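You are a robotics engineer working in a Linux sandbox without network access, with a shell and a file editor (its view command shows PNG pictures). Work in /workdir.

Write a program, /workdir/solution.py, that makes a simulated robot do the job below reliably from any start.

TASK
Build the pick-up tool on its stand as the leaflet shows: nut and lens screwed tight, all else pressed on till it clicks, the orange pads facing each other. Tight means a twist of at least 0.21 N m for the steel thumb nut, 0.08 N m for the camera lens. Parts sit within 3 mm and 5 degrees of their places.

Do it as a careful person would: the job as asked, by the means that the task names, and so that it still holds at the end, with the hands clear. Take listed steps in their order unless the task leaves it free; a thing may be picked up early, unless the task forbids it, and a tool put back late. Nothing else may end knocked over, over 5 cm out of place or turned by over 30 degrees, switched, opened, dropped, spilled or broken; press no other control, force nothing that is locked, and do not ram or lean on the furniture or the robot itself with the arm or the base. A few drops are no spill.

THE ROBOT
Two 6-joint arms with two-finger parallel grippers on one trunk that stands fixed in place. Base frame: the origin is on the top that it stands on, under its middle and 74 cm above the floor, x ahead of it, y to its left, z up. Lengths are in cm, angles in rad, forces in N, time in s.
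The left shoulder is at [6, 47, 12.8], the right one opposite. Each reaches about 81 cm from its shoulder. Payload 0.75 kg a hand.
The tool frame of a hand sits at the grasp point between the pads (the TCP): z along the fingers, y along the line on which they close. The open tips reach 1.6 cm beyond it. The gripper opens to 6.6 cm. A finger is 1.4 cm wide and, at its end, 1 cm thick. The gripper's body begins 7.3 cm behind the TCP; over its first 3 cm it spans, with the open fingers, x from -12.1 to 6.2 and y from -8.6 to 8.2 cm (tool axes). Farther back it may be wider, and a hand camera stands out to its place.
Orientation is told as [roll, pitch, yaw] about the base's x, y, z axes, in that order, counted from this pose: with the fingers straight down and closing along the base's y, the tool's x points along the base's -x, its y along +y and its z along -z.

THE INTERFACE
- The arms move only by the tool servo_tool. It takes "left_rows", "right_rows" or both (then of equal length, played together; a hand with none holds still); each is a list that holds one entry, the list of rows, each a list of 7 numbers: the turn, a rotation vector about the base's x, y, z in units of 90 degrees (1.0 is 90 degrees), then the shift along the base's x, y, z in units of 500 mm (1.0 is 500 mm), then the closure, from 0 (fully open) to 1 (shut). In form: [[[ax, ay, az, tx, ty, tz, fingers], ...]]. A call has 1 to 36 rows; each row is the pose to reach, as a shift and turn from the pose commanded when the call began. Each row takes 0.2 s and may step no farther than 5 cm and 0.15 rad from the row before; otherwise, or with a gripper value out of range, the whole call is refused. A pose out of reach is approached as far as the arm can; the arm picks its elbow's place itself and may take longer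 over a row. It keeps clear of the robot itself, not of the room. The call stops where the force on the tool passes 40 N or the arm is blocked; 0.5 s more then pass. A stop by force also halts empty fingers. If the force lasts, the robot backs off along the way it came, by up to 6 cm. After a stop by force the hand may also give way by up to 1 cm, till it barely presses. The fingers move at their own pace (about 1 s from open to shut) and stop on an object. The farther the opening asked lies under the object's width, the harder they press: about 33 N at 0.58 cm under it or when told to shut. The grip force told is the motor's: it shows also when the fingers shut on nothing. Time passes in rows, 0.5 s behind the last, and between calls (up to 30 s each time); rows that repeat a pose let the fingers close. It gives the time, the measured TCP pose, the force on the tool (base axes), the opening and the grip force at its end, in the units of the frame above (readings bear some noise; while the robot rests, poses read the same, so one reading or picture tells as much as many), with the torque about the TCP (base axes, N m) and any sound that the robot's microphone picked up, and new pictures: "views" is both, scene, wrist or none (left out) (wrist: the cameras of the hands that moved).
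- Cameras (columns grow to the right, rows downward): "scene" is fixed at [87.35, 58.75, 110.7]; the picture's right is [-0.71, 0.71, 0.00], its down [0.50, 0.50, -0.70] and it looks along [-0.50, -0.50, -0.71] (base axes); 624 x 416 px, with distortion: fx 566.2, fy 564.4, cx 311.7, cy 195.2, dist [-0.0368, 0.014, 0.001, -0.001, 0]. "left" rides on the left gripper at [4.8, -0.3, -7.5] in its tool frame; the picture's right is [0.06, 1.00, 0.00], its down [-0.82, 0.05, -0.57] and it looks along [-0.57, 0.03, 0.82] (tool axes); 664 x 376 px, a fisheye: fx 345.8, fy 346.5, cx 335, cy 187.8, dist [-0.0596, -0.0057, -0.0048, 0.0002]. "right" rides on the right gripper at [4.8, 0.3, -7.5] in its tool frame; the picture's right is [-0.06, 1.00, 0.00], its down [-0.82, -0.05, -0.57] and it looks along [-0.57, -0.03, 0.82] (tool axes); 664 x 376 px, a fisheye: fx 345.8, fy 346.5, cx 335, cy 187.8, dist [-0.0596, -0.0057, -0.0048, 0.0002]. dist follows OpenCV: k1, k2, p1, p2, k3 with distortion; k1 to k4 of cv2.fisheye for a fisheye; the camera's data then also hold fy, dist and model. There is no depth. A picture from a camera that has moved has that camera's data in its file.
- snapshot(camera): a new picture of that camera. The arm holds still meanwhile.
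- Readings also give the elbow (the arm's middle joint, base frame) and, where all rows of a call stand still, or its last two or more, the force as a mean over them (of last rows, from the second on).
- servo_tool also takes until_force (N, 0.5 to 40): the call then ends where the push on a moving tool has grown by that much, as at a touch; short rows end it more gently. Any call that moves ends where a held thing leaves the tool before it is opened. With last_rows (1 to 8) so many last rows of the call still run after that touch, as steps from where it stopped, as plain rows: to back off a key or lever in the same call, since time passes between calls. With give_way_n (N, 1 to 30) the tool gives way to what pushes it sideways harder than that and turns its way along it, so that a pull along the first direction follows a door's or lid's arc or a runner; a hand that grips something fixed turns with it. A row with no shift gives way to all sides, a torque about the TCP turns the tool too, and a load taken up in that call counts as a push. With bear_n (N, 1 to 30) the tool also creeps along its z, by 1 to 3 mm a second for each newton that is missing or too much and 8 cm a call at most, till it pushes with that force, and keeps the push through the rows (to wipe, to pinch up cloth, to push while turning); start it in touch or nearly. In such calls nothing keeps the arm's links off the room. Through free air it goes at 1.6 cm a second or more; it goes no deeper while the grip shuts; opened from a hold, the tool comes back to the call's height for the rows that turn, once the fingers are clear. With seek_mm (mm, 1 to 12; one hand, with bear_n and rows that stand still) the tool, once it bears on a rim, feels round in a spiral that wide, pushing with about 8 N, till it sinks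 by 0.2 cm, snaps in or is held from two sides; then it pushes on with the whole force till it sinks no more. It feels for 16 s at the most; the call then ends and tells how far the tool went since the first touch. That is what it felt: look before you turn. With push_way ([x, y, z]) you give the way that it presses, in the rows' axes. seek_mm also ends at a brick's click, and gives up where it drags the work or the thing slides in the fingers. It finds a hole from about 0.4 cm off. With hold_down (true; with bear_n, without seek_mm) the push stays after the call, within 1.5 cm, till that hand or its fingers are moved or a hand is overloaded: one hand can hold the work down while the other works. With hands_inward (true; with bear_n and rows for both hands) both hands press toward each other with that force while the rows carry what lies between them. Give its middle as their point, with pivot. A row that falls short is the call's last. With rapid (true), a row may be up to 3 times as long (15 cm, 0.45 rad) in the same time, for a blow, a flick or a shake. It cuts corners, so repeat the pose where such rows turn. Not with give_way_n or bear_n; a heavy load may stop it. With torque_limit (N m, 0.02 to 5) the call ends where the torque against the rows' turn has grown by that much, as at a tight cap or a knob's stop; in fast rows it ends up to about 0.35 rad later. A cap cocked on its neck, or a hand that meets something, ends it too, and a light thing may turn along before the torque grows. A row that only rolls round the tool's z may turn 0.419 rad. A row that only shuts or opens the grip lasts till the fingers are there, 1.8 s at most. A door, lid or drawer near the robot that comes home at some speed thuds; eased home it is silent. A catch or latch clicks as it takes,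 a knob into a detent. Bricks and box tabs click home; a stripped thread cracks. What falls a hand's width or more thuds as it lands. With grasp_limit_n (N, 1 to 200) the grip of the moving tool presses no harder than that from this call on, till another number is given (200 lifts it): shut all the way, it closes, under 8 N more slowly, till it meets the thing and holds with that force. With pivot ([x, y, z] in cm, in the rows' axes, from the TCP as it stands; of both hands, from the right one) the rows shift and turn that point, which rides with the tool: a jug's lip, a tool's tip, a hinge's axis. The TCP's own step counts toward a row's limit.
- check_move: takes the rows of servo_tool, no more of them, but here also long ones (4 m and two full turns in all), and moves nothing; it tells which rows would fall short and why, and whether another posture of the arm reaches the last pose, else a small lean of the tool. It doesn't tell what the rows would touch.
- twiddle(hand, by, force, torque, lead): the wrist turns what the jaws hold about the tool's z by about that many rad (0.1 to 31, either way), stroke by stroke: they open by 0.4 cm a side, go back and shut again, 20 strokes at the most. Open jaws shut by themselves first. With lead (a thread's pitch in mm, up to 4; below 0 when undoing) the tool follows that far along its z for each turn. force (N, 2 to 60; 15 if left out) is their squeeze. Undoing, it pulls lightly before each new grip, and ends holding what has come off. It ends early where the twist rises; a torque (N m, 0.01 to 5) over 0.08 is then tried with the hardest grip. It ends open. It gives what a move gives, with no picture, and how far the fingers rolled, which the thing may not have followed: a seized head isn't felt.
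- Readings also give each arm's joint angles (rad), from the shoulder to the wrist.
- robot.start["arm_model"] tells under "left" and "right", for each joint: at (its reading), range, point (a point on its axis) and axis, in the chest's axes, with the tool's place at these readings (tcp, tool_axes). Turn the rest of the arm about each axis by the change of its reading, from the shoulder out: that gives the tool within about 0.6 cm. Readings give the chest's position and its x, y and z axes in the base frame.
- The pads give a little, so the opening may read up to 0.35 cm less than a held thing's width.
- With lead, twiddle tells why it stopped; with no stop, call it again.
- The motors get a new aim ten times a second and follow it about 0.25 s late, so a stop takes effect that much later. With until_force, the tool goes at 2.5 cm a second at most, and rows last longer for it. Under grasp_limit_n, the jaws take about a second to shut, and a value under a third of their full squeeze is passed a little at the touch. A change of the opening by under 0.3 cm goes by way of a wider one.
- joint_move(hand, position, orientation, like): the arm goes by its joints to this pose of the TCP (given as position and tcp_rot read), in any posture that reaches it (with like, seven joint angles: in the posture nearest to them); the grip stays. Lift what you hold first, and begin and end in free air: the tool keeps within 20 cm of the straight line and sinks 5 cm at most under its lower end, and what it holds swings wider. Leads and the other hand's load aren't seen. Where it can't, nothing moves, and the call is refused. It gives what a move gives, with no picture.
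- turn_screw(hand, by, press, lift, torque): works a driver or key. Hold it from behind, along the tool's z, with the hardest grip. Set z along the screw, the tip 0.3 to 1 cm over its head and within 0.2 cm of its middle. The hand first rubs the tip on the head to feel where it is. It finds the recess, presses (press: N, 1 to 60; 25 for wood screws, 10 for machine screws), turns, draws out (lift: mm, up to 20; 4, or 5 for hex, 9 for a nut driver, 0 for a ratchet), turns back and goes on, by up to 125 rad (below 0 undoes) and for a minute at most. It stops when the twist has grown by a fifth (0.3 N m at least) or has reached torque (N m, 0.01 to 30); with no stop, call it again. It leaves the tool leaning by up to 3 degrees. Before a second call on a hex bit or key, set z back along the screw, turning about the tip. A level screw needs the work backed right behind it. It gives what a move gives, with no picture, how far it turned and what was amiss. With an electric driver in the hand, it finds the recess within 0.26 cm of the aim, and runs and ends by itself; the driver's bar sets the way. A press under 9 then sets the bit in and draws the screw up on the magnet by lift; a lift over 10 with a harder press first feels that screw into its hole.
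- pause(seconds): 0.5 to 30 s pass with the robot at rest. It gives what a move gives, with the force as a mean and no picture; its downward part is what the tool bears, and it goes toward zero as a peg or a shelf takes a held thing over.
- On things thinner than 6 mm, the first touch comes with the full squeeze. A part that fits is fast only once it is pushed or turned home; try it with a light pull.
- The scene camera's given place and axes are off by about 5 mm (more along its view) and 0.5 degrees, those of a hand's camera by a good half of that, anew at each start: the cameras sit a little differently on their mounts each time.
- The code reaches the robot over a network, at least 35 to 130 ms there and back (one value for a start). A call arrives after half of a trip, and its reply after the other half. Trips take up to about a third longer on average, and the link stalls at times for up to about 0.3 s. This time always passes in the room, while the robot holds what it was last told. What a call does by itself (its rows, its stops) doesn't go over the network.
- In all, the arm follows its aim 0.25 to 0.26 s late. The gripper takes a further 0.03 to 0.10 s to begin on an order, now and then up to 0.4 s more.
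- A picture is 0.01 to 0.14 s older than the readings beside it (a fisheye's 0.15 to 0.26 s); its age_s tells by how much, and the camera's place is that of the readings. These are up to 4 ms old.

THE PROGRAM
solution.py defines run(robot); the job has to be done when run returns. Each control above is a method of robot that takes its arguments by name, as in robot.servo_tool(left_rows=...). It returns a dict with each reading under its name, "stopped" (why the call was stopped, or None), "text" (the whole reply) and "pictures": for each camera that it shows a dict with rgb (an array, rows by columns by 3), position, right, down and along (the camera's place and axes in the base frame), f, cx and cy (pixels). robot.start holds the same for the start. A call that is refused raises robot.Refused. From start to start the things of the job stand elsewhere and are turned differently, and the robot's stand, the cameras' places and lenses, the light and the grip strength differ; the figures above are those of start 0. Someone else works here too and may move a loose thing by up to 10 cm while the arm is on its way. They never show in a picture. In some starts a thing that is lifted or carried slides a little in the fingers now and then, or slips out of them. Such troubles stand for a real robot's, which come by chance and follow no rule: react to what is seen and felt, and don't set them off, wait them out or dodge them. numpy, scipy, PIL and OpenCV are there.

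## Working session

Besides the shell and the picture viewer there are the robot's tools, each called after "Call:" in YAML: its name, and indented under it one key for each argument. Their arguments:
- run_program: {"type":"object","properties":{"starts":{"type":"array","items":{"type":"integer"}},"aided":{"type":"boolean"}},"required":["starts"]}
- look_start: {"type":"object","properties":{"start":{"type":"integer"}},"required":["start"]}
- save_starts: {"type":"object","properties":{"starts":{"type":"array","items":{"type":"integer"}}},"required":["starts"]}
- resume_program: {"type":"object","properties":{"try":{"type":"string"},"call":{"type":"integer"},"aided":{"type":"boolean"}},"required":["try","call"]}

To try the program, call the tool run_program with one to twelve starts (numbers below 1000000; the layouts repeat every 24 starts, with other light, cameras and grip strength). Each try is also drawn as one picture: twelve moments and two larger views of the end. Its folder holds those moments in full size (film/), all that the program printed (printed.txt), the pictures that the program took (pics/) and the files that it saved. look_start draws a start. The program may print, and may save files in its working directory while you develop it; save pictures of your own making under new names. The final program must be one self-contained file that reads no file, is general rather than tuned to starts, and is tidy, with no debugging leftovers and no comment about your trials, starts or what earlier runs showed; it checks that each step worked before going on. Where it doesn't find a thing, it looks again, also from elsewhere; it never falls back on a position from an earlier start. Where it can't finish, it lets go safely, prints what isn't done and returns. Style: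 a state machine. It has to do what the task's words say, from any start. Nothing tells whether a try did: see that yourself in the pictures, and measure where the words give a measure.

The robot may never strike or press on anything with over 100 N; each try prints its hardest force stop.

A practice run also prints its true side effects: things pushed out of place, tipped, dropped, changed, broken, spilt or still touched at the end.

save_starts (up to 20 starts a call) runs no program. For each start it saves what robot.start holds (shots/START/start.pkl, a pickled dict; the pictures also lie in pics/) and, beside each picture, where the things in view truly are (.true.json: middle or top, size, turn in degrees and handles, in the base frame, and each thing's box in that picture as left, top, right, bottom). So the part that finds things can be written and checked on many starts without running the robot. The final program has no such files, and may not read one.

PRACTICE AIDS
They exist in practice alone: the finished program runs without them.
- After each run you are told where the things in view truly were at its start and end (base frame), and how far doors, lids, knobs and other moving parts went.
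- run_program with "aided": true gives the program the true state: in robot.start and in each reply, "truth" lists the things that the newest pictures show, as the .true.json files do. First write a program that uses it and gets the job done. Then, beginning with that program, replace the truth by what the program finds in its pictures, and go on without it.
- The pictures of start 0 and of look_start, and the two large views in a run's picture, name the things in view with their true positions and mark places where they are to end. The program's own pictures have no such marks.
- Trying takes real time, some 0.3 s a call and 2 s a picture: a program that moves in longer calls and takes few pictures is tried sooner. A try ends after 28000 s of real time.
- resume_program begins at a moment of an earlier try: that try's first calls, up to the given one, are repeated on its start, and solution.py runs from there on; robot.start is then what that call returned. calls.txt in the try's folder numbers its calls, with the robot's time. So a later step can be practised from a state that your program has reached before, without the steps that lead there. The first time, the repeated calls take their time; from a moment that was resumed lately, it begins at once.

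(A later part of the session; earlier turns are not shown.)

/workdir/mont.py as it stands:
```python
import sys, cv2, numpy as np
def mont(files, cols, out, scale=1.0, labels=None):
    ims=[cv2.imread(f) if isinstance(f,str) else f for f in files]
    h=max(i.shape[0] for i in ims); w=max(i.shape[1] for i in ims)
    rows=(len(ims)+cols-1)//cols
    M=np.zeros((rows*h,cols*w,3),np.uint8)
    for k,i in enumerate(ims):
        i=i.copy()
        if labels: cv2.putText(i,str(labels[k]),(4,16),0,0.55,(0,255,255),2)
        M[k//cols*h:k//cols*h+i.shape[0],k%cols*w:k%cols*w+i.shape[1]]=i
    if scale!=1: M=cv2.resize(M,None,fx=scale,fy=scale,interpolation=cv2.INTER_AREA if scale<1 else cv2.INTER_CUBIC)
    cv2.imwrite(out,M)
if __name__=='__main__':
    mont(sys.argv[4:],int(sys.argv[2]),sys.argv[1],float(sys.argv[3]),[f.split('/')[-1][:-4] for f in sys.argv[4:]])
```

View /workdir/v/lay0.png

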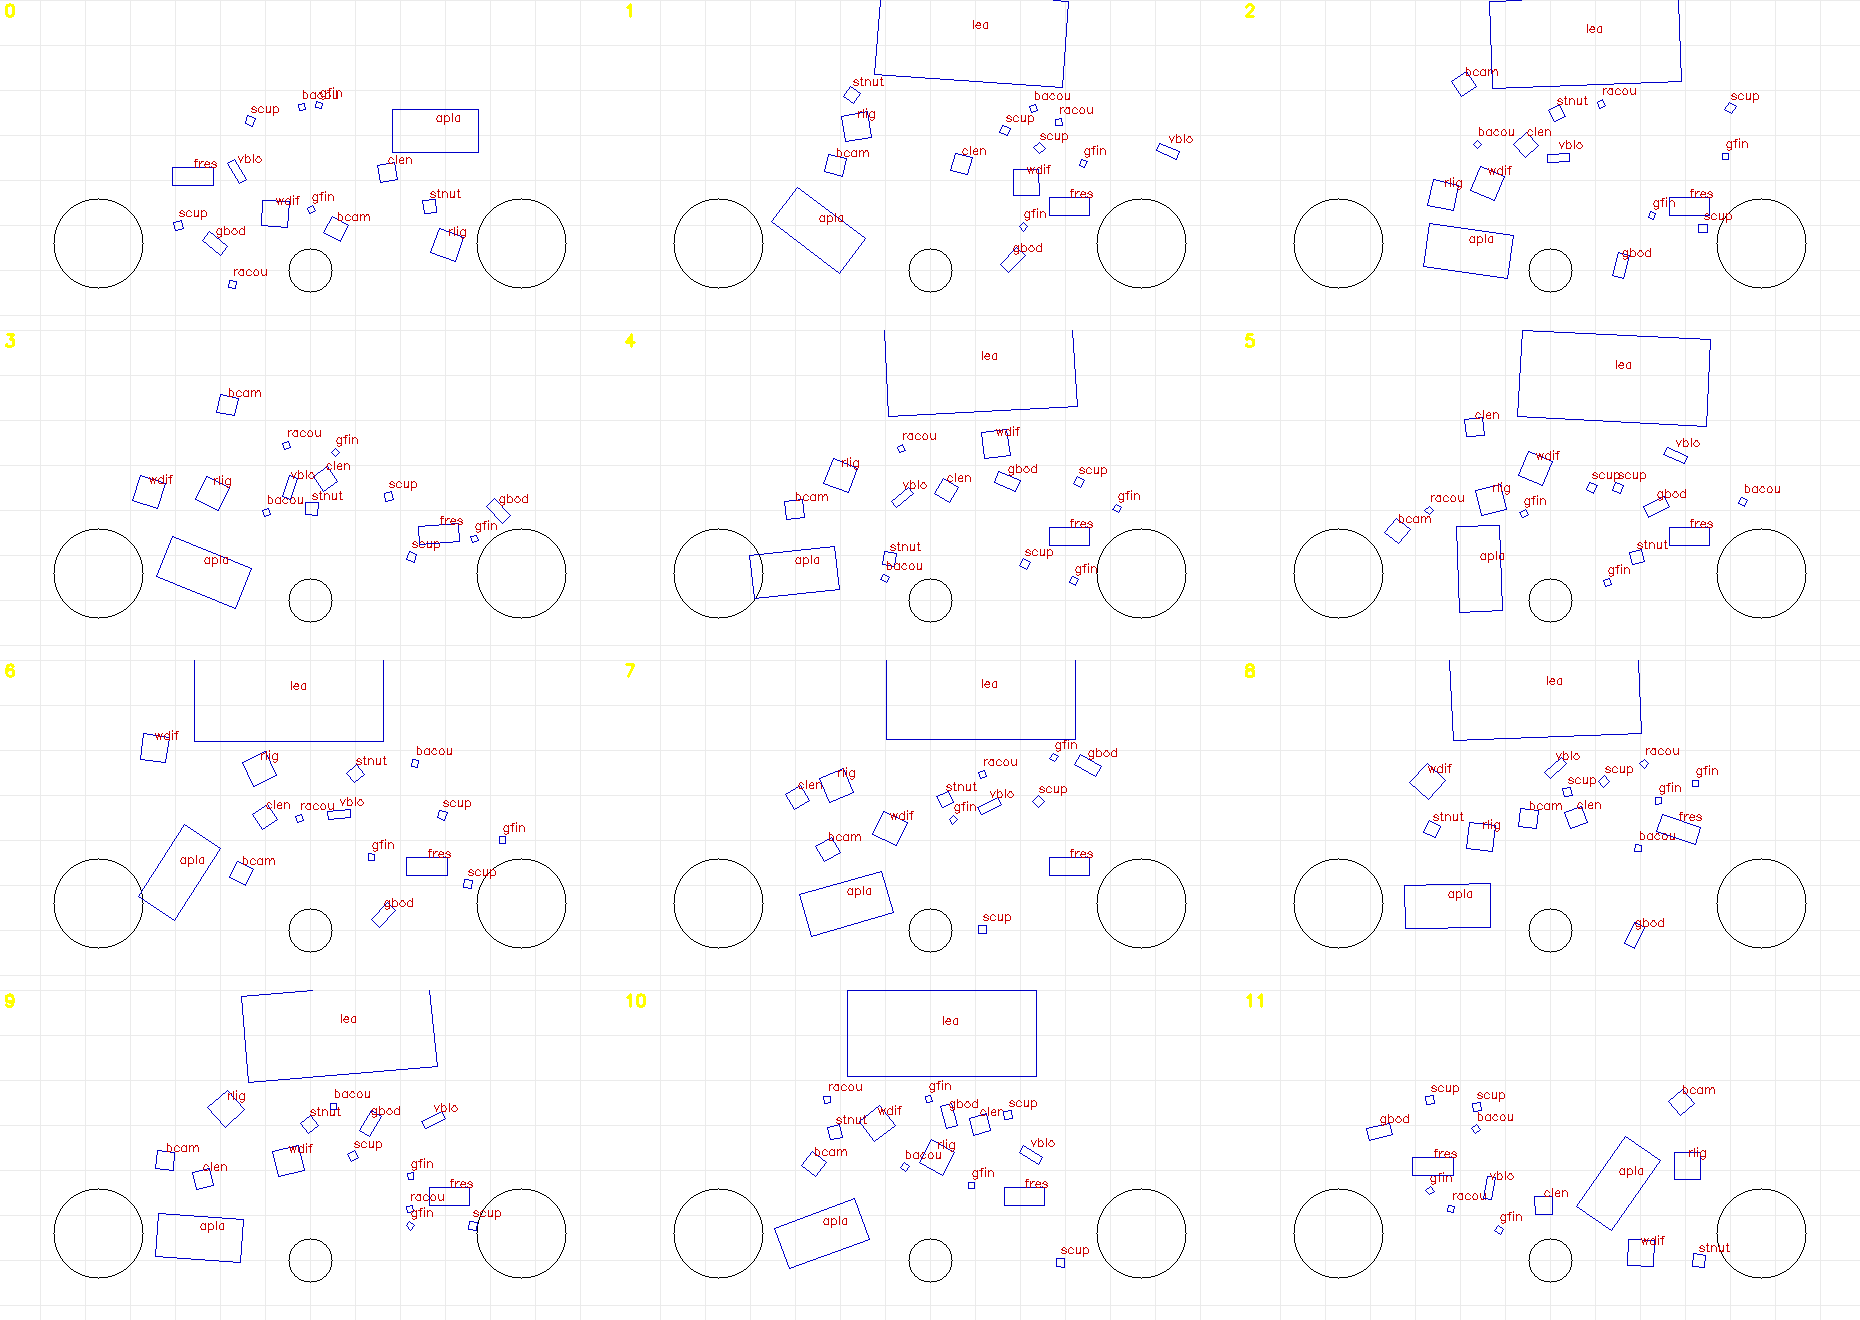

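View /workdir/v/lay1.png

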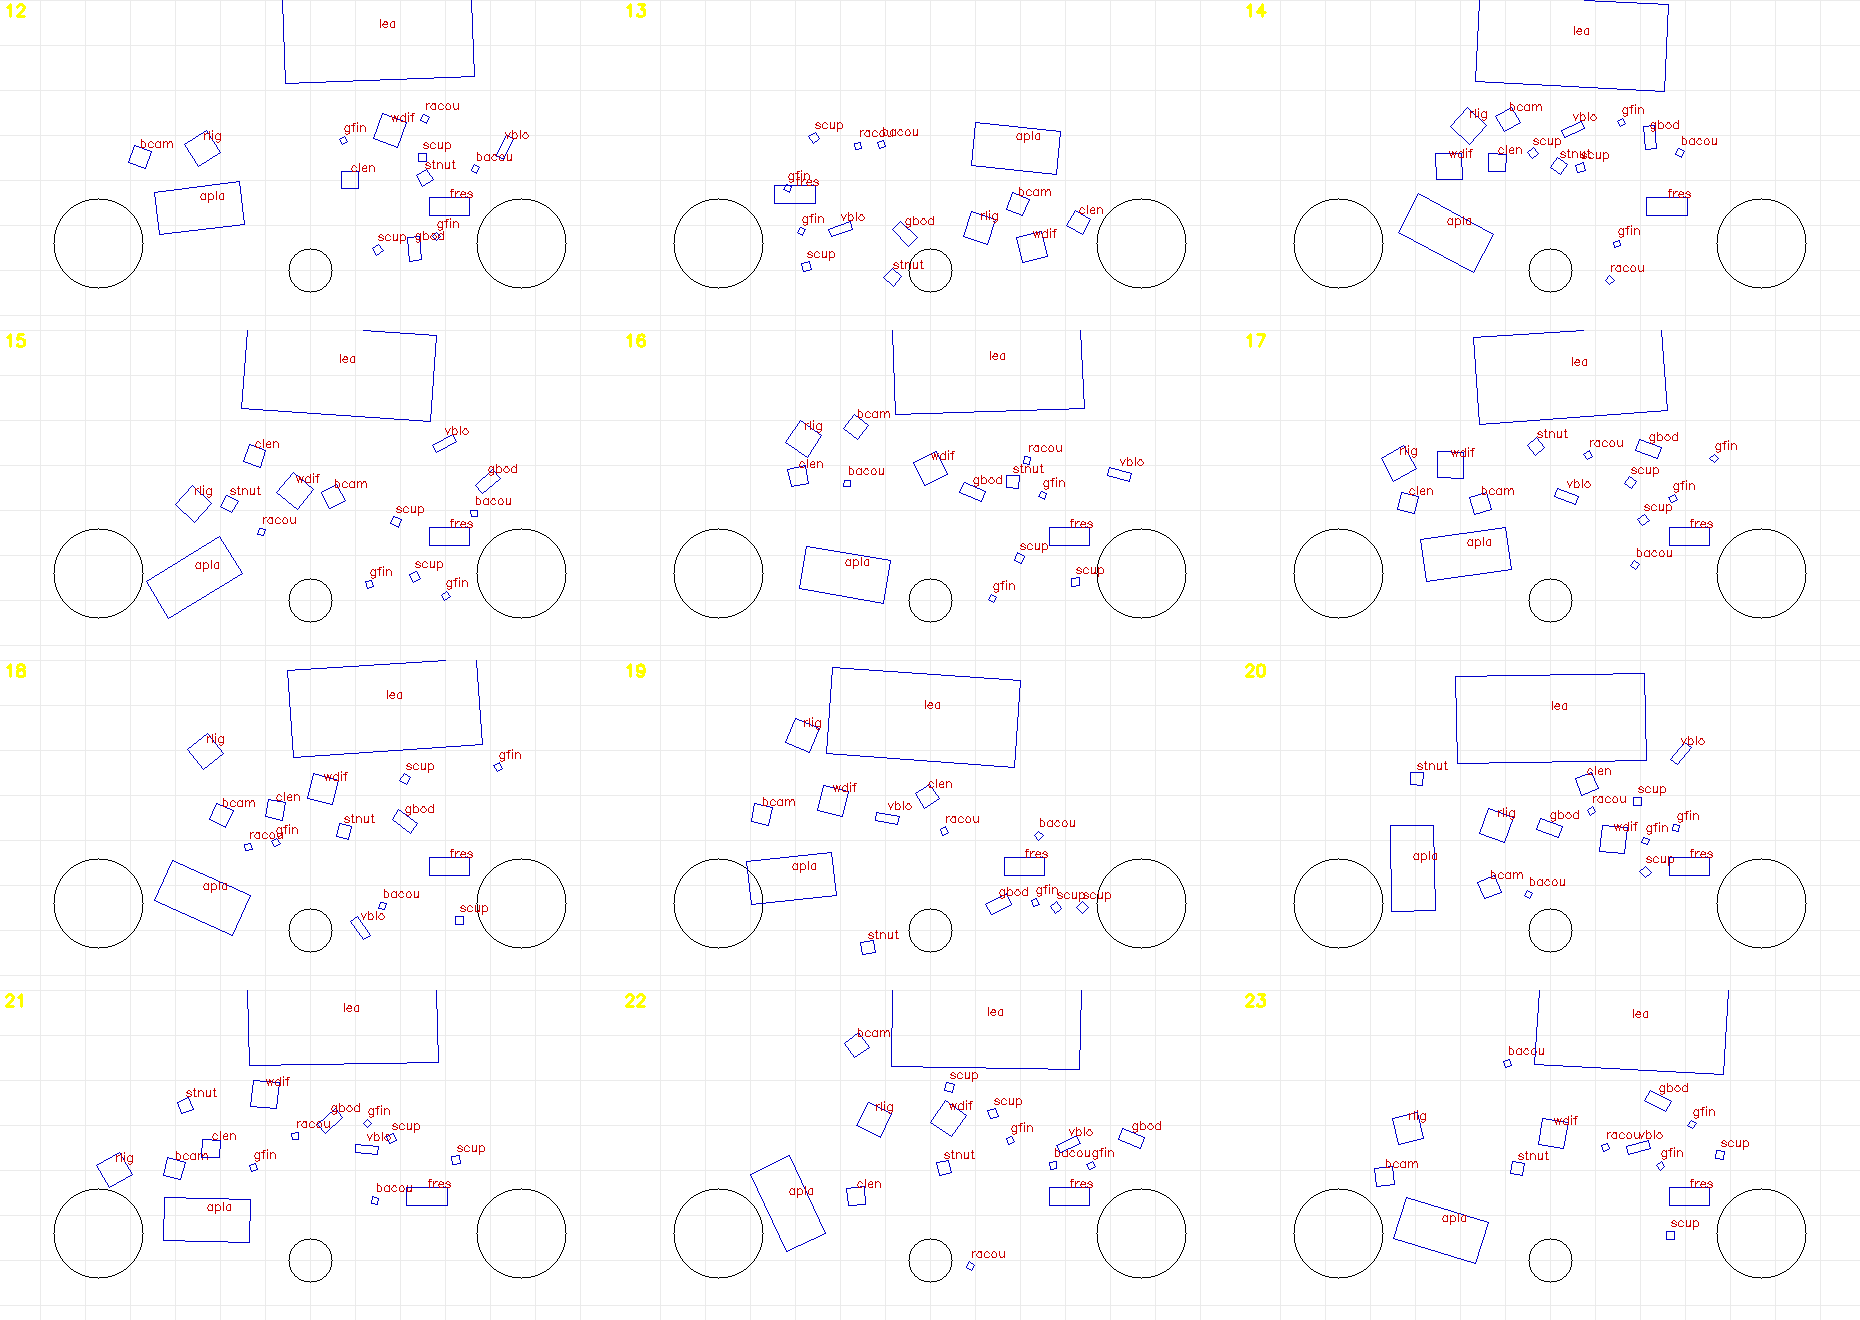

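```bash
cd /workdir; cat > solution.py <<'E'
import numpy as np, cv2
from scipy.spatial.transform import Rotation as Rot
R0=np.diag([-1.,1,-1])
def pose(r,h):
    return np.array(r[h+'_position']), Rot.from_euler('xyz',r[h+'_tcp_rot']).as_matrix()@R0
class A:
    def __init__(s,robot): s.robot=robot; s.r=robot.start; s.g={'left':0,'right':0}
    def go(s,h,p,R,views='none',**k):
        p0,Ra=pose(s.r,h)
        d=np.array(p)-p0; w=Rot.from_matrix(R@Ra.T).as_rotvec()
        n=int(max(np.linalg.norm(d)/3,np.linalg.norm(w)/0.12))+1
        rows=[[*(w*i/n/(np.pi/2)),*(d*i/n/50),s.g[h]] for i in list(range(1,n+1))+[n,n]]
        s.r=s.robot.servo_tool(**{h+'_rows':[[[float(x) for x in r] for r in rows]]},views=views,**k)
        print(s.r['text'])
        return s.r
def run(robot):
    a=A(robot)
    R=Rot.from_euler('y',-18,degrees=True).as_matrix()@R0
    camoff=R@np.array([4.8,0.3,-7.5])
    # leaflet plane: bottom x~42, top x~57
    a.go('right',[28,-9,30],R,'both')
    for z,x in [(30,39),(21,34)]:
        for y in ([-24,-14,-4,6] if z==30 else [6,-4,-14,-24]):
            a.go('right',np.array([x+0.07*(y+9),y,z])-camoff,R,'wrist')
    a.go('right',[28,-24,30],R,'both')
E
```

```text
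(no output)
```

Call:
run_program:
  starts: [1]

```text
start 1: the program ran to its end; ended at 18 s after 10 calls; force stops 0; side effects: none; picture: runs/004_start1/film.png
truly, at the start (base frame, cm): adapter plate middle [8.8, 24.7, 1.2], turned 53.0 degrees; steel thumb nut middle [38.9, 17.3, 1.0], turned 53.0 degrees; red air coupling middle [32.8, -28.6, 1.3], turned 6.0 degrees; blue air coupling middle [35.9, -23.0, 1.3], turned -66.0 degrees; black camera middle [23.3, 21.0, 2.5], turned -14.0 degrees; camera lens middle [23.6, -7.0, 1.8], turned -105.0 degrees; ring light middle [31.8, 16.3, 0.8], turned -81.0 degrees; white diffuser middle [19.4, -21.4, 0.6], turned -179.0 degrees; gripper body middle [2.2, -18.4, 2.0], turned 135.0 degrees; vacuum block middle [26.4, -52.9, 3.1], turned 68.0 degrees; gripper finger middle [23.6, -34.1, 2.2], turned 68.0 degrees; suction cup middle [27.1, -24.3, 1.0], turned -48.0 degrees; gripper finger middle [9.6, -20.8, 2.2], turned 43.0 degrees; suction cup middle [31.0, -16.7, 1.0], turned 68.0 degrees; finger rest middle [14.2, -31.0, 0.7], turned -90.0 degrees; leaflet middle [51.6, -9.2, 13.3], turned -94.0 degrees
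truly, at the end (base frame, cm): adapter plate middle [8.8, 24.7, 1.2], turned 53.0 degrees; steel thumb nut middle [38.9, 17.3, 1.0], turned 53.0 degrees; red air coupling middle [32.8, -28.6, 1.3], turned 6.0 degrees; blue air coupling middle [35.9, -23.0, 1.3], turned -66.0 degrees; black camera middle [23.3, 21.0, 2.5], turned -14.0 degrees; camera lens middle [23.6, -7.0, 1.8], turned -105.0 degrees; ring light middle [31.8, 16.3, 0.8], turned -81.0 degrees; white diffuser middle [19.4, -21.4, 0.6], turned -179.0 degrees; gripper body middle [2.2, -18.4, 2.0], turned 135.0 degrees; vacuum block middle [26.4, -52.9, 3.1], turned 68.0 degrees; gripper finger middle [23.6, -34.1, 2.2], turned 68.0 degrees; suction cup middle [27.1, -24.3, 1.0], turned -48.0 degrees; gripper finger middle [9.6, -20.8, 2.2], turned 43.0 degrees; suction cup middle [31.0, -16.7, 1.0], turned 68.0 degrees; finger rest middle [14.2, -31.0, 0.7], turned -90.0 degrees; leaflet middle [51.6, -9.2, 13.3], turned -94.0 degrees
_position: [39.38, 47.14, 20.16]
left_tcp_rot: [0.001, 0.021, -0.003]
left_wrist_force: [1.0, 1.1, 0.5]
left_mean force: [1.0, 0.22, 0.1]
left_torque: [-0.04, 0.02, -0.04]
left_gripper_width: 6.59
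left_grasp_force: 0.1
left_joint angles: [-0.002, -0.065, 0.0, 1.737, -0.002, 1.492, -0.007]
left_elbow: [10.02, 46.95, 42.97]
right_position: [40.66, -14.05, 15.91]
right_tcp_rot: [0.01, -0.316, -0.014]
right_wrist_force: [7.3, 10.1, 0.5]
right_mean force: [8.12, 10.27, 1.33]
right_torque: [-0.03, -0.06, -0.16]
right_gripper_width: 6.6
right_grasp_force: 0.1
right_joint angles: [0.857, 0.276, 0.0, 1.468, -0.251, 1.194, 0.937]
right_elbow: [14.81, -36.72, 40.05]
right joints allow a turn about the tool's z of: [2.094, -3.84]
chest position: [0.0, 0.01, 12.79]
chest axes: [[1.0, 0.0, 0.0], [0.0, 1.0, 0.0], [0.0, 0.0, 1.0]]
t: 15.2
left_position: [39.37, 47.14, 20.16]
left_tcp_rot: [0.001, 0.021, -0.003]
left_wrist_force: [1.1, 0.3, 0.2]
left_mean force: [0.86, 0.67, 0.27]
left_torque: [0.0, -0.02, -0.05]
left_gripper_width: 6.59
left_grasp_force: 0.0
left_joint angles: [-0.002, -0.065, 0.0, 1.737, -0.002, 1.492, -0.007]
left_elbow: [10.02, 46.95, 42.97]
right_position: [39.8, -24.27, 16.06]
right_tcp_rot: [0.008, -0.318, 0.0]
right_wrist_force: [8.0, 7.7, 2.1]
right_mean force: [8.03, 7.6, 1.62]
right_torque: [-0.06, 0.04, -0.14]
right_gripper_width: 6.6
right_grasp_force: 0.2
right_joint angles: [0.684, 0.021, 0.0, 1.806, -0.218, 1.07, 0.764]
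right_elbow: [11.23, -42.62, 42.76]
right joints allow a turn about the tool's z of: [2.269, -3.665]
chest position: [0.0, 0.01, 12.79]
chest axes: [[1.0, 0.0, 0.0], [0.0, 1.0, 0.0], [0.0, 0.0, 1.0]]
t: 17.6
left_position: [39.37, 47.14, 20.16]
left_tcp_rot: [0.001, 0.021, -0.003]
left_wrist_force: [1.6, 0.3, -0.2]
left_mean force: [0.67, 0.68, 0.23]
left_torque: [-0.06, 0.02, -0.05]
left_gripper_width: 6.59
left_grasp_force: 0.0
left_joint angles: [-0.002, -0.065, 0.0, 1.737, -0.002, 1.492, -0.007]
left_elbow: [10.02, 46.95, 42.97]
right_position: [27.97, -24.33, 29.71]
right_tcp_rot: [-0.014, -0.309, 0.013]
right_wrist_force: [0.9, -0.5, -6.8]
right_mean force: [0.78, -1.07, -5.73]
right_torque: [0.07, 0.04, 0.18]
right_gripper_width: 6.6
right_grasp_force: 0.1
right_joint angles: [0.963, -0.25, 0.0, 1.639, -0.258, 1.58, 0.927]
right_elbow: [5.27, -48.28, 43.09]
right joints allow a turn about the tool's z of: [2.094, -3.84]
chest position: [0.0, 0.01, 12.79]
chest axes: [[1.0, 0.0, 0.0], [0.0, 1.0, 0.0], [0.0, 0.0, 1.0]]
```

```bash
cd /workdir; ls runs/004_start1 runs/004_start1/pics runs/004_start1/film; cat runs/004_start1/calls.txt | cut -c1-200; ls runs/004_start1/pics/*right.png | sed -n 3,10p | xargs python3 mont.py v/a.png 3 1
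```

```text
runs/004_start1:
calls.txt
film
film.png
pics
printed.txt
solution.py

runs/004_start1/film:
00_0s.png
01_0s.png
02_3s.png
03_3s.png
04_9s.png
05_9s.png
06_15s.png
07_15s.png
08_18s.png
09_18s.png
10_18s.png
11_18s.png

runs/004_start1/pics:
000_left.json
000_left.png
000_right.json
000_right.png
000_scene.json
000_scene.png
001_right.json
001_right.png
001_scene.json
001_scene.png
002_right.json
002_right.png
003_right.json
003_right.png
004_right.json
004_right.png
006_right.json
006_right.png
007_right.json
007_right.png
008_right.json
008_right.png
009_right.json
009_right.png
010_right.json
010_right.png
012_right.json
012_right.png
012_scene.json
012_scene.png
1 3.0 s servo_tool
2 5.5 s servo_tool
3 7.3 s servo_tool
4 8.5 s servo_tool
5 9.3 s servo_tool
6 10.0 s servo_tool
7 11.7 s servo_tool
8 13.5 s servo_tool
9 15.2 s servo_tool
10 17.6 s servo_tool
```

View /workdir/v/a.png

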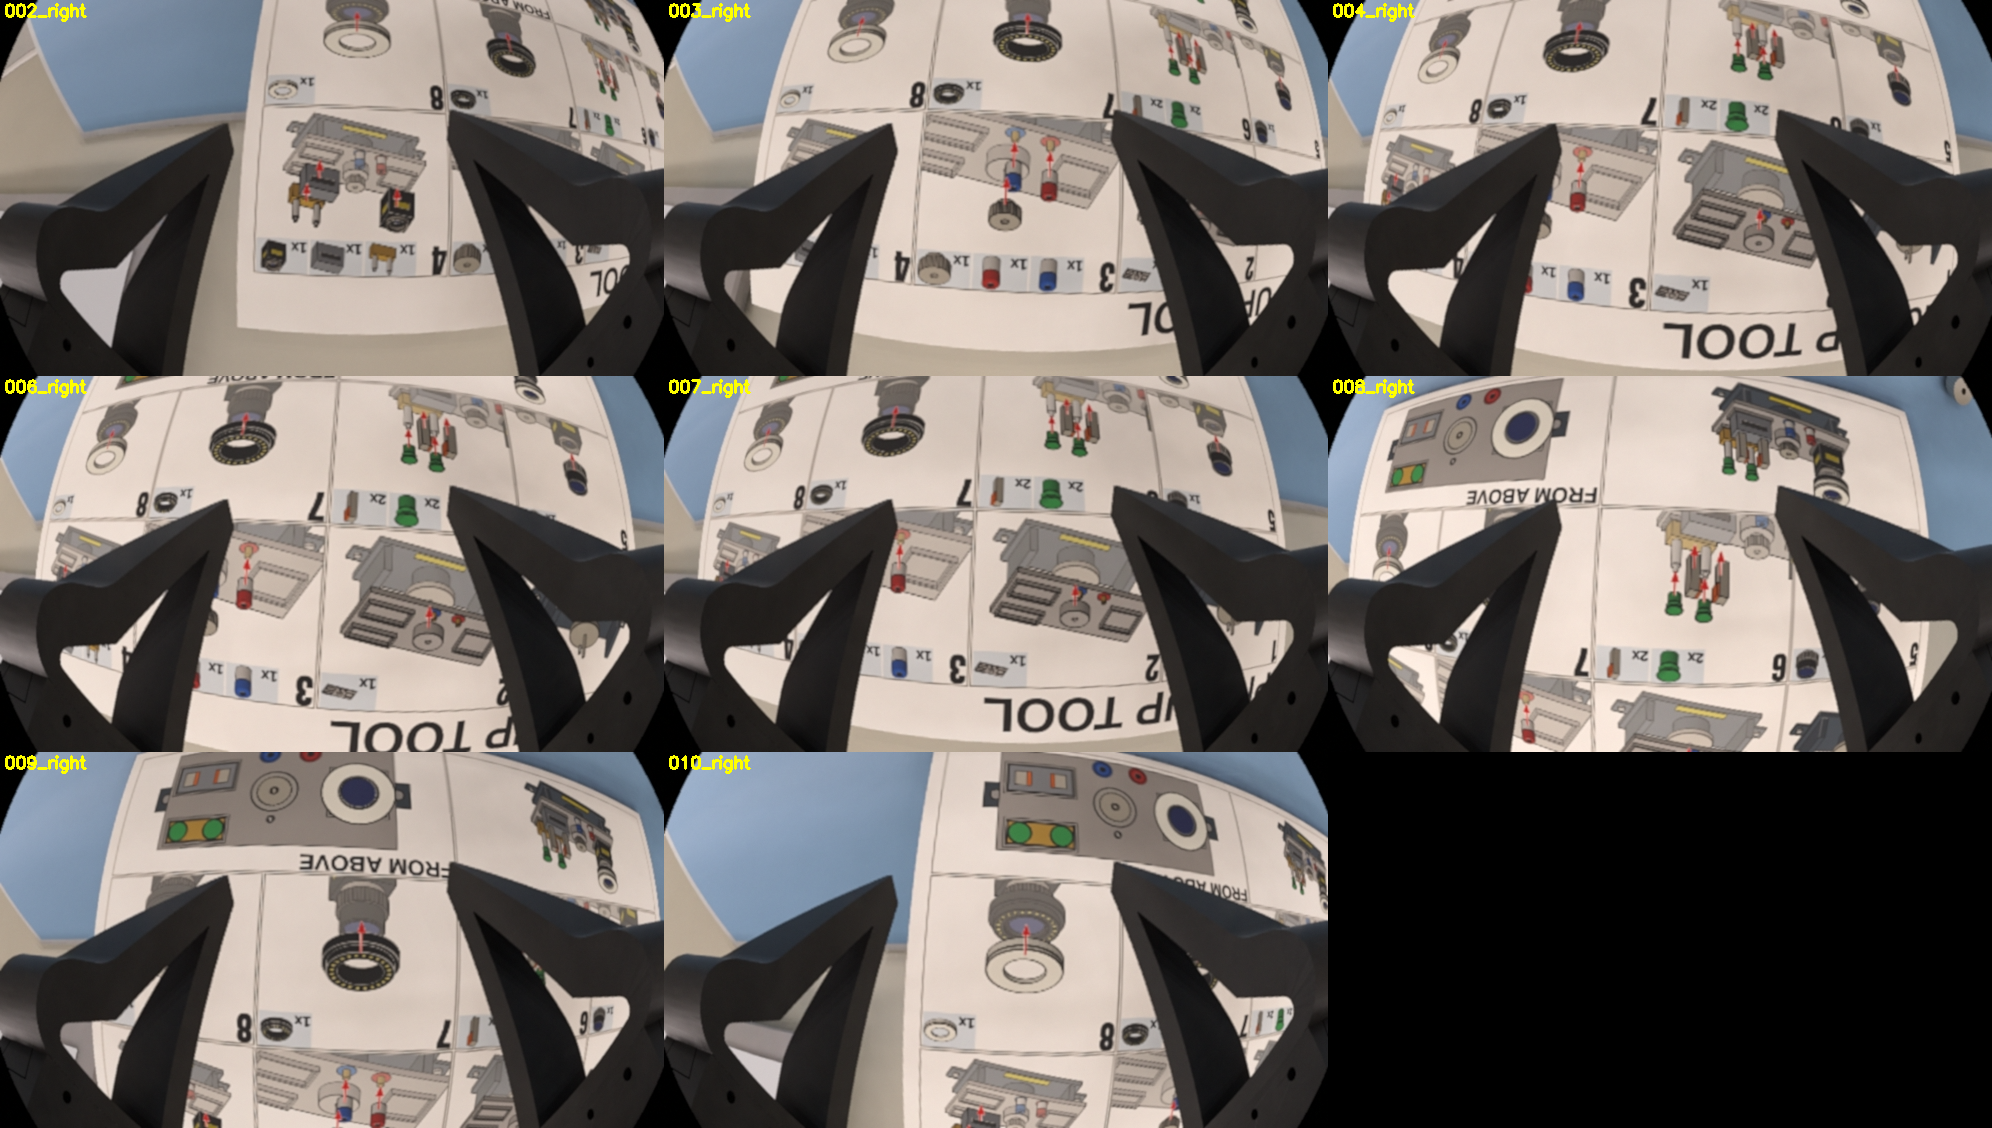

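```bash
cd /workdir; python3 -c "
from mont import *
P='runs/004_start1/pics/'
def c(n,x0,y0,x1,y1,s=3):
    i=cv2.imread(P+n+'_right.png')[y0:y1,x0:x1][::-1,::-1]
    return cv2.resize(i,None,fx=s,fy=s,interpolation=cv2.INTER_CUBIC)
mont([c('002',250,100,450,280),c('003',250,110,460,290),c('007',300,130,500,310),c('008',260,130,460,310),c('008',360,0,560,140),c('009',150,0,420,125,2.3)],3,'v/a.png')
"
```

```text
(no output)
```

View /workdir/v/a.png

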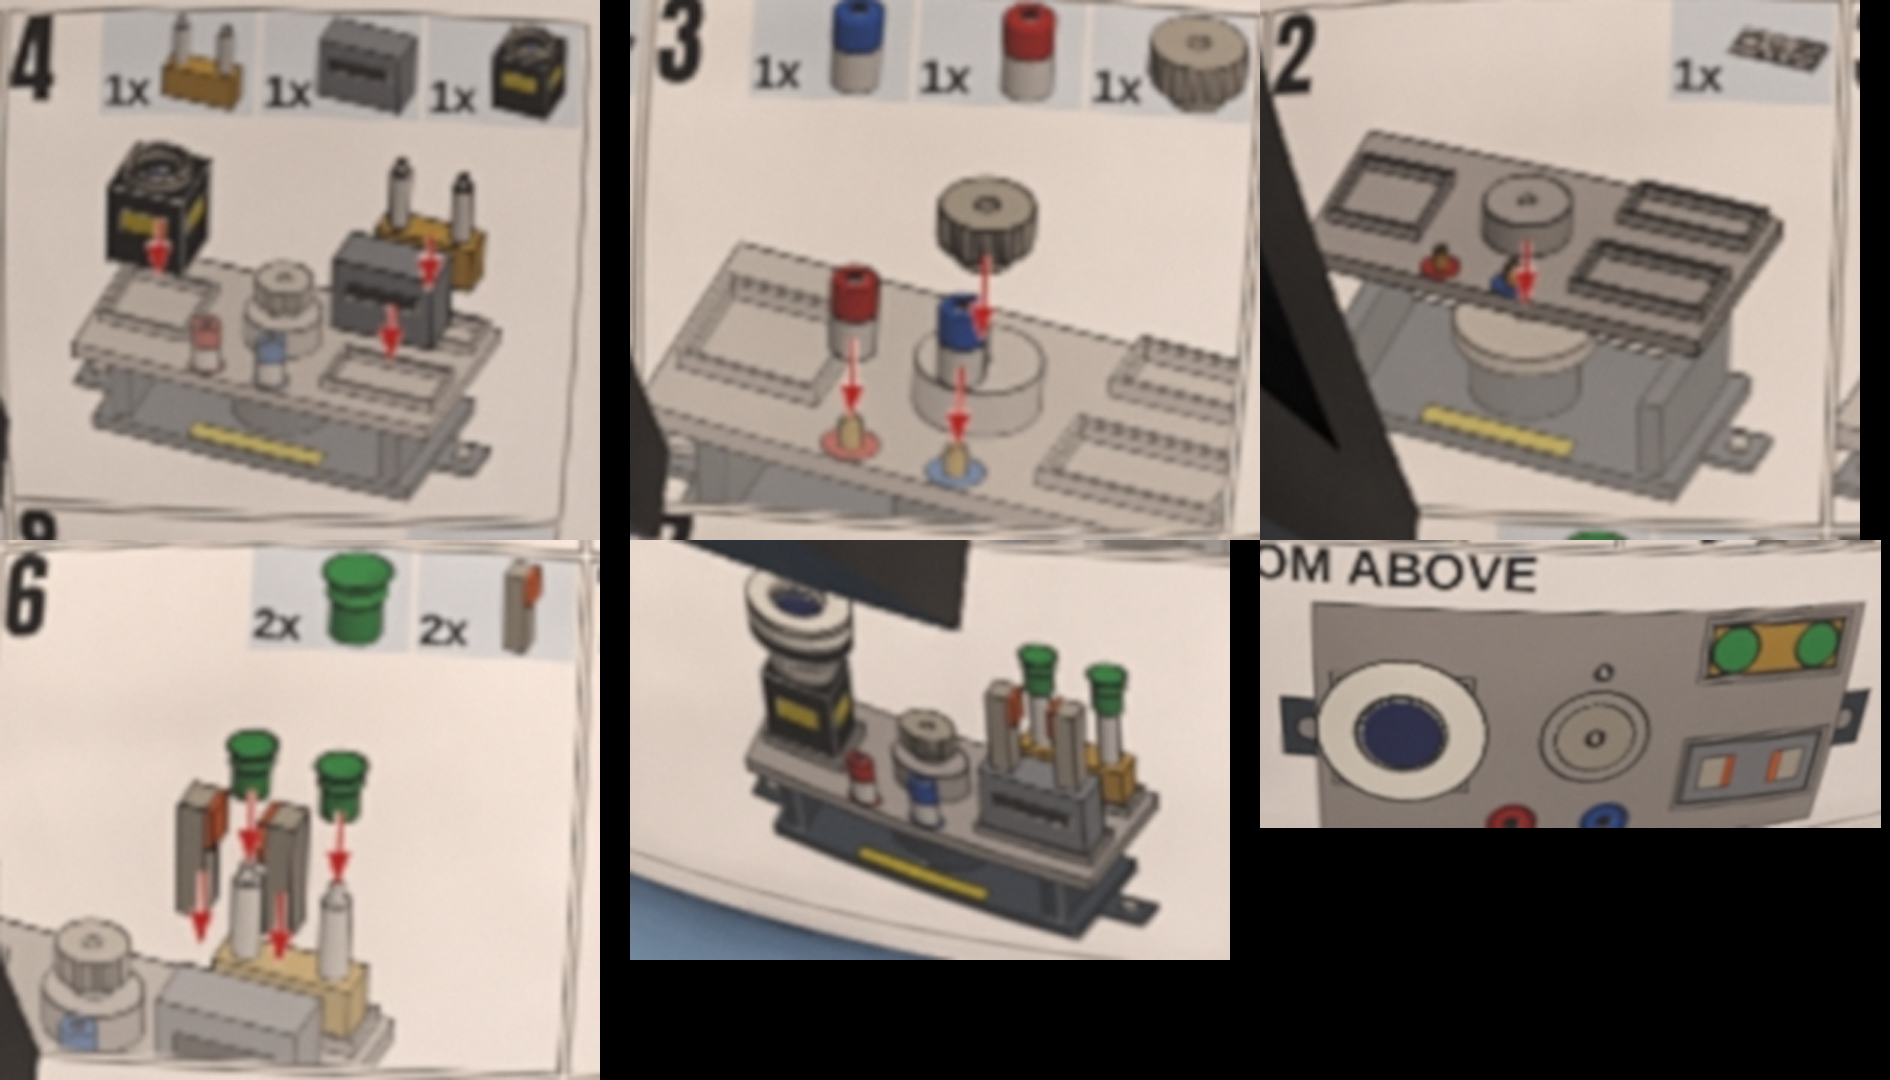

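```bash
cd /workdir
python3 -c "
import json,numpy as np
for s in range(24):
    th={}
    for c in ['scene','left','right']:
        for t in json.load(open(f'shots/{s}/pics/000_{c}.true.json'))['things']:
            th[(t['name'],tuple(t['centre']))]=t
    for t in th.values():
        x,y,z=t['centre']; d=np.hypot(x-6,abs(y)-47); d0=np.hypot(x,y)
        if t['tilt']>0 or abs(t['foot_top_z'][0])>0.05 or d<18 or d0<12 or x>40 and t['name']!='leaflet': print(s,t['name'],t['centre'],t['yaw'],t['tilt'],t['foot_top_z'],'dsh',round(d,1),'dpole',round(d0,1))
"
```

```text
0 black camera [9.1, -5.8, 2.5] -27.0 0 [0.0, 5.0] dsh 41.3 dpole 10.8
0 ring light [5.6, -30.5, 0.8] -20.0 0 [0.0, 1.6] dsh 16.5 dpole 31.0
1 finger rest [14.2, -31.0, 0.7] -90.0 0 [0.0, 1.4] dsh 18.0 dpole 34.1
2 black camera [41.3, 19.1, 2.5] -55.0 0 [0.0, 5.0] dsh 45.0 dpole 45.5
2 suction cup [9.3, -34.0, 1.0] -90.0 0 [0.0, 1.9] dsh 13.4 dpole 35.2
2 finger rest [14.2, -31.0, 0.7] -90.0 0 [0.0, 1.4] dsh 18.0 dpole 34.1
3 black camera [43.3, 18.3, 2.5] 78.0 0 [0.0, 5.0] dsh 47.1 dpole 47.0
3 gripper body [19.7, -41.9, 2.0] -137.0 0 [0.0, 4.0] dsh 14.6 dpole 46.3
3 gripper finger [13.6, -36.5, 0.6] 17.0 84 [-0.3, 1.5] dsh 13.0 dpole 39.0
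4 adapter plate [6.1, 30.1, 1.2] -84.0 0 [0.0, 2.4] dsh 16.9 dpole 30.7
4 blue air coupling [4.8, 10.0, 1.3] 150.0 0 [0.0, 2.5] dsh 37.0 dpole 11.1
4 gripper finger [4.2, -32.0, 2.2] 63.0 0 [0.0, 4.4] dsh 15.1 dpole 32.3
4 gripper finger [20.4, -41.6, 2.2] 149.0 0 [0.0, 4.4] dsh 15.4 dpole 46.3
4 finger rest [14.2, -31.0, 0.7] -90.0 0 [0.0, 1.4] dsh 18.0 dpole 34.1
5 blue air coupling [21.8, -42.9, 1.3] 158.0 0 [0.0, 2.5] dsh 16.3 dpole 48.1
5 black camera [15.3, 33.9, 2.5] -39.0 0 [0.0, 5.0] dsh 16.1 dpole 37.2
5 finger rest [14.2, -31.0, 0.7] -90.0 0 [0.0, 1.4] dsh 18.0 dpole 34.1
6 white diffuser [40.4, 34.5, 0.6] -8.0 0 [0.0, 1.1] dsh 36.6 dpole 53.1
6 suction cup [10.2, -35.1, 1.0] 176.0 0 [0.0, 1.9] dsh 12.6 dpole 36.6
6 gripper finger [20.0, -42.7, 2.2] -91.0 0 [0.0, 4.4] dsh 14.6 dpole 47.2
7 suction cup [0.1, -11.7, 1.0] -93.0 0 [0.0, 1.9] dsh 35.8 dpole 11.7
7 finger rest [14.2, -31.0, 0.7] -90.0 0 [0.0, 1.4] dsh 18.0 dpole 34.1
8 gripper finger [28.7, -24.1, 0.7] 92.0 90 [0.0, 1.3] dsh 32.2 dpole 37.5
9 suction cup [7.6, -36.2, 1.0] -94.0 0 [0.0, 1.9] dsh 10.9 dpole 37.0
9 finger rest [14.2, -31.0, 0.7] -90.0 0 [0.0, 1.4] dsh 18.0 dpole 34.1
11 steel thumb nut [-0.2, -33.1, 1.0] 174.0 0 [0.0, 1.9] dsh 15.2 dpole 33.1
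12 finger rest [14.2, -31.0, 0.7] -90.0 0 [0.0, 1.4] dsh 18.0 dpole 34.1
13 steel thumb nut [-1.6, 8.3, 1.0] 48.0 0 [0.0, 1.9] dsh 39.4 dpole 8.5
13 camera lens [10.6, -33.1, 1.8] -30.0 0 [0.0, 3.6] dsh 14.6 dpole 34.8
13 gripper body [8.1, 5.6, 2.0] -136.0 0 [0.0, 4.0] dsh 41.5 dpole 9.8
13 gripper finger [18.2, 31.6, 2.7] 156.0 0 [0.5, 4.9] dsh 19.6 dpole 36.5
15 blue air coupling [19.2, -36.5, 1.3] 93.0 0 [0.0, 2.5] dsh 16.9 dpole 41.2
15 gripper finger [0.9, -30.2, 2.2] 34.0 0 [0.0, 4.4] dsh 17.6 dpole 30.2
15 finger rest [14.2, -31.0, 0.7] -90.0 0 [0.0, 1.4] dsh 18.0 dpole 34.1
16 suction cup [4.0, -32.3, 1.0] -176.0 0 [0.0, 1.9] dsh 14.8 dpole 32.5
16 finger rest [14.2, -31.0, 0.7] -90.0 0 [0.0, 1.4] dsh 18.0 dpole 34.1
17 finger rest [14.2, -31.0, 0.7] -90.0 0 [0.0, 1.4] dsh 18.0 dpole 34.1
18 vacuum block [0.4, -11.2, 3.1] -145.0 0 [0.0, 6.1] dsh 36.2 dpole 11.2
18 suction cup [2.1, -33.3, 1.0] -90.0 0 [0.0, 1.9] dsh 14.2 dpole 33.4
18 finger rest [14.2, -31.0, 0.7] -90.0 0 [0.0, 1.4] dsh 18.0 dpole 34.1
19 adapter plate [11.5, 30.8, 1.2] -84.0 0 [0.0, 2.4] dsh 17.1 dpole 32.9
19 ring light [43.2, 28.3, 0.8] 68.0 0 [0.0, 1.6] dsh 41.6 dpole 51.6
19 suction cup [5.0, -33.9, 1.0] -133.0 0 [0.0, 1.9] dsh 13.1 dpole 34.3
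20 blue air coupling [7.9, 4.8, 1.3] 145.0 0 [0.0, 2.5] dsh 42.2 dpole 9.2
20 finger rest [14.2, -31.0, 0.7] -90.0 0 [0.0, 1.4] dsh 18.0 dpole 34.1
21 ring light [20.0, 43.5, 0.8] -60.0 0 [0.0, 1.6] dsh 14.4 dpole 47.9
22 adapter plate [12.5, 31.5, 1.2] 25.0 0 [0.0, 2.4] dsh 16.8 dpole 33.9
22 red air coupling [-1.4, -9.0, 1.3] -123.0 0 [0.0, 2.5] dsh 38.7 dpole 9.1
22 black camera [47.7, 16.3, 2.5] 36.0 0 [0.0, 5.0] dsh 51.8 dpole 50.4
22 finger rest [14.2, -31.0, 0.7] -90.0 0 [0.0, 1.4] dsh 18.0 dpole 34.1
23 blue air coupling [43.6, 9.5, 1.3] -163.0 0 [0.0, 2.5] dsh 53.1 dpole 44.6
23 black camera [18.6, 36.8, 2.5] 5.0 0 [0.0, 5.0] dsh 16.2 dpole 41.2
23 finger rest [14.2, -31.0, 0.7] -90.0 0 [0.0, 1.4] dsh 18.0 dpole 34.1
```

```bash
cd /workdir; mkdir -p dev; cat > dev/geo.py <<'E'
import numpy as np, cv2, json, pickle
from scipy.spatial.transform import Rotation as Rot
def camR(p): 
    M=np.array([p['right'],p['down'],p['along']],float).T
    u,_,v=np.linalg.svd(M); return u@v
def ray(p,uv):
    K=np.array([[p['f'],0,p['cx']],[0,p['fy'],p['cy']],[0,0,1.]]); uv=np.array(uv,float).reshape(-1,1,2)
    if p['model']=='fisheye': n=cv2.fisheye.undistortPoints(uv,K,np.array(p['dist'],float))
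    else: n=cv2.undistortPoints(uv,K,np.array(p['dist'],float))
    n=n.reshape(-1,2); return np.c_[n,np.ones(len(n))]@camR(p).T
def onplane(p,uv,z):
    d=ray(p,uv); o=np.array(p['position']); return o+d*((z-o[2])/d[:,2:3])
def proj(p,X):
    c=(np.array(X,float).reshape(-1,3)-np.array(p['position']))@camR(p)
    K=np.array([[p['f'],0,p['cx']],[0,p['fy'],p['cy']],[0,0,1.]])
    if p['model']=='fisheye': return cv2.fisheye.projectPoints(c.reshape(-1,1,3),np.zeros(3),np.zeros(3),K,np.array(p['dist'],float))[0].reshape(-1,2)
    return cv2.projectPoints(c,np.zeros(3),np.zeros(3),K,np.array(p['dist'],float))[0].reshape(-1,2)
E
python3 -c "
import sys; sys.path.insert(0,'dev')
from geo import *
from mont import mont
ims=[]
for s in range(24):
    p=pickle.load(open(f'shots/{s}/start.pkl','rb'))['pictures']['scene']
    xs,ys=np.meshgrid(np.arange(36,0,-0.14),np.arange(18,-18,-0.14),indexing='ij')
    uv=proj(p,np.c_[xs.ravel(),ys.ravel(),np.full(xs.size,4.5)]).reshape(*xs.shape,2).astype(np.float32)
    im=cv2.remap(p['rgb'][...,::-1],uv[...,0],uv[...,1],cv2.INTER_LINEAR)
    for x in [10,20,30]: cv2.line(im,(0,int((36-x)/.14)),(257,int((36-x)/.14)),(0,255,0))
    for y in [-10,0,10]: cv2.line(im,(int((18-y)/.14),0),(int((18-y)/.14),257),(0,255,0))
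    ims.append(im)
mont(ims,6,'v/a.png',1,list(range(24)))
for s in [0,1,2,3,4]:
    d=pickle.load(open(f'shots/{s}/start.pkl','rb'))
    for h in ['left','right']:
        p=d['pictures'][h]; R=Rot.from_euler('xyz',d[h+'_tcp_rot']).as_matrix()@np.diag([-1,1,-1])
        print(s,h,(R.T@(p['position']-np.array(d[h+'_position']))).round(2),(R.T@camR(p)).T.round(3).tolist(),p['f'],p['fy'],p['cx'],p['cy'],p['dist'])
"
```

```text
0 left [ 4.68 -0.28 -7.57] [[0.058, 0.998, 0.0], [-0.817, 0.048, -0.575], [-0.574, 0.033, 0.818]] 345.8 346.5 335.0 187.8 [-0.0596 -0.0057 -0.0048  0.0002]
0 right [ 4.8   0.32 -7.57] [[-0.061, 0.998, -0.0], [-0.816, -0.05, -0.576], [-0.575, -0.035, 0.818]] 345.8 346.5 335.0 187.8 [-0.0596 -0.0057 -0.0048  0.0002]
1 left [ 4.75 -0.33 -7.55] [[0.058, 0.998, 0.001], [-0.817, 0.049, -0.575], [-0.574, 0.033, 0.818]] 345.8 346.5 335.0 187.8 [-0.0596 -0.0057 -0.0048  0.0002]
1 right [ 4.7   0.31 -7.55] [[-0.062, 0.998, 0.002], [-0.817, -0.049, -0.575], [-0.574, -0.037, 0.818]] 345.8 346.5 335.0 187.8 [-0.0596 -0.0057 -0.0048  0.0002]
2 left [ 4.71 -0.26 -7.54] [[0.058, 0.998, -0.0], [-0.816, 0.047, -0.576], [-0.575, 0.033, 0.817]] 345.8 346.5 335.0 187.8 [-0.0596 -0.0057 -0.0048  0.0002]
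2 right [ 4.77  0.34 -7.61] [[-0.061, 0.998, -0.0], [-0.817, -0.05, -0.575], [-0.574, -0.035, 0.818]] 345.8 346.5 335.0 187.8 [-0.0596 -0.0057 -0.0048  0.0002]
3 left [ 4.75 -0.24 -7.54] [[0.061, 0.998, 0.001], [-0.817, 0.05, -0.575], [-0.574, 0.034, 0.818]] 345.8 346.5 335.0 187.8 [-0.0596 -0.0057 -0.0048  0.0002]
3 right [ 4.81  0.26 -7.56] [[-0.059, 0.998, -0.001], [-0.817, -0.049, -0.575], [-0.574, -0.033, 0.818]] 345.8 346.5 335.0 187.8 [-0.0596 -0.0057 -0.0048  0.0002]
4 left [ 4.78 -0.29 -7.54] [[0.06, 0.998, 0.001], [-0.817, 0.049, -0.575], [-0.574, 0.034, 0.818]] 345.8 346.5 335.0 187.8 [-0.0596 -0.0057 -0.0048  0.0002]
4 right [ 4.73  0.22 -7.56] [[-0.059, 0.998, -0.0], [-0.817, -0.048, -0.575], [-0.574, -0.034, 0.818]] 345.8 346.5 335.0 187.8 [-0.0596 -0.0057 -0.0048  0.0002]
```

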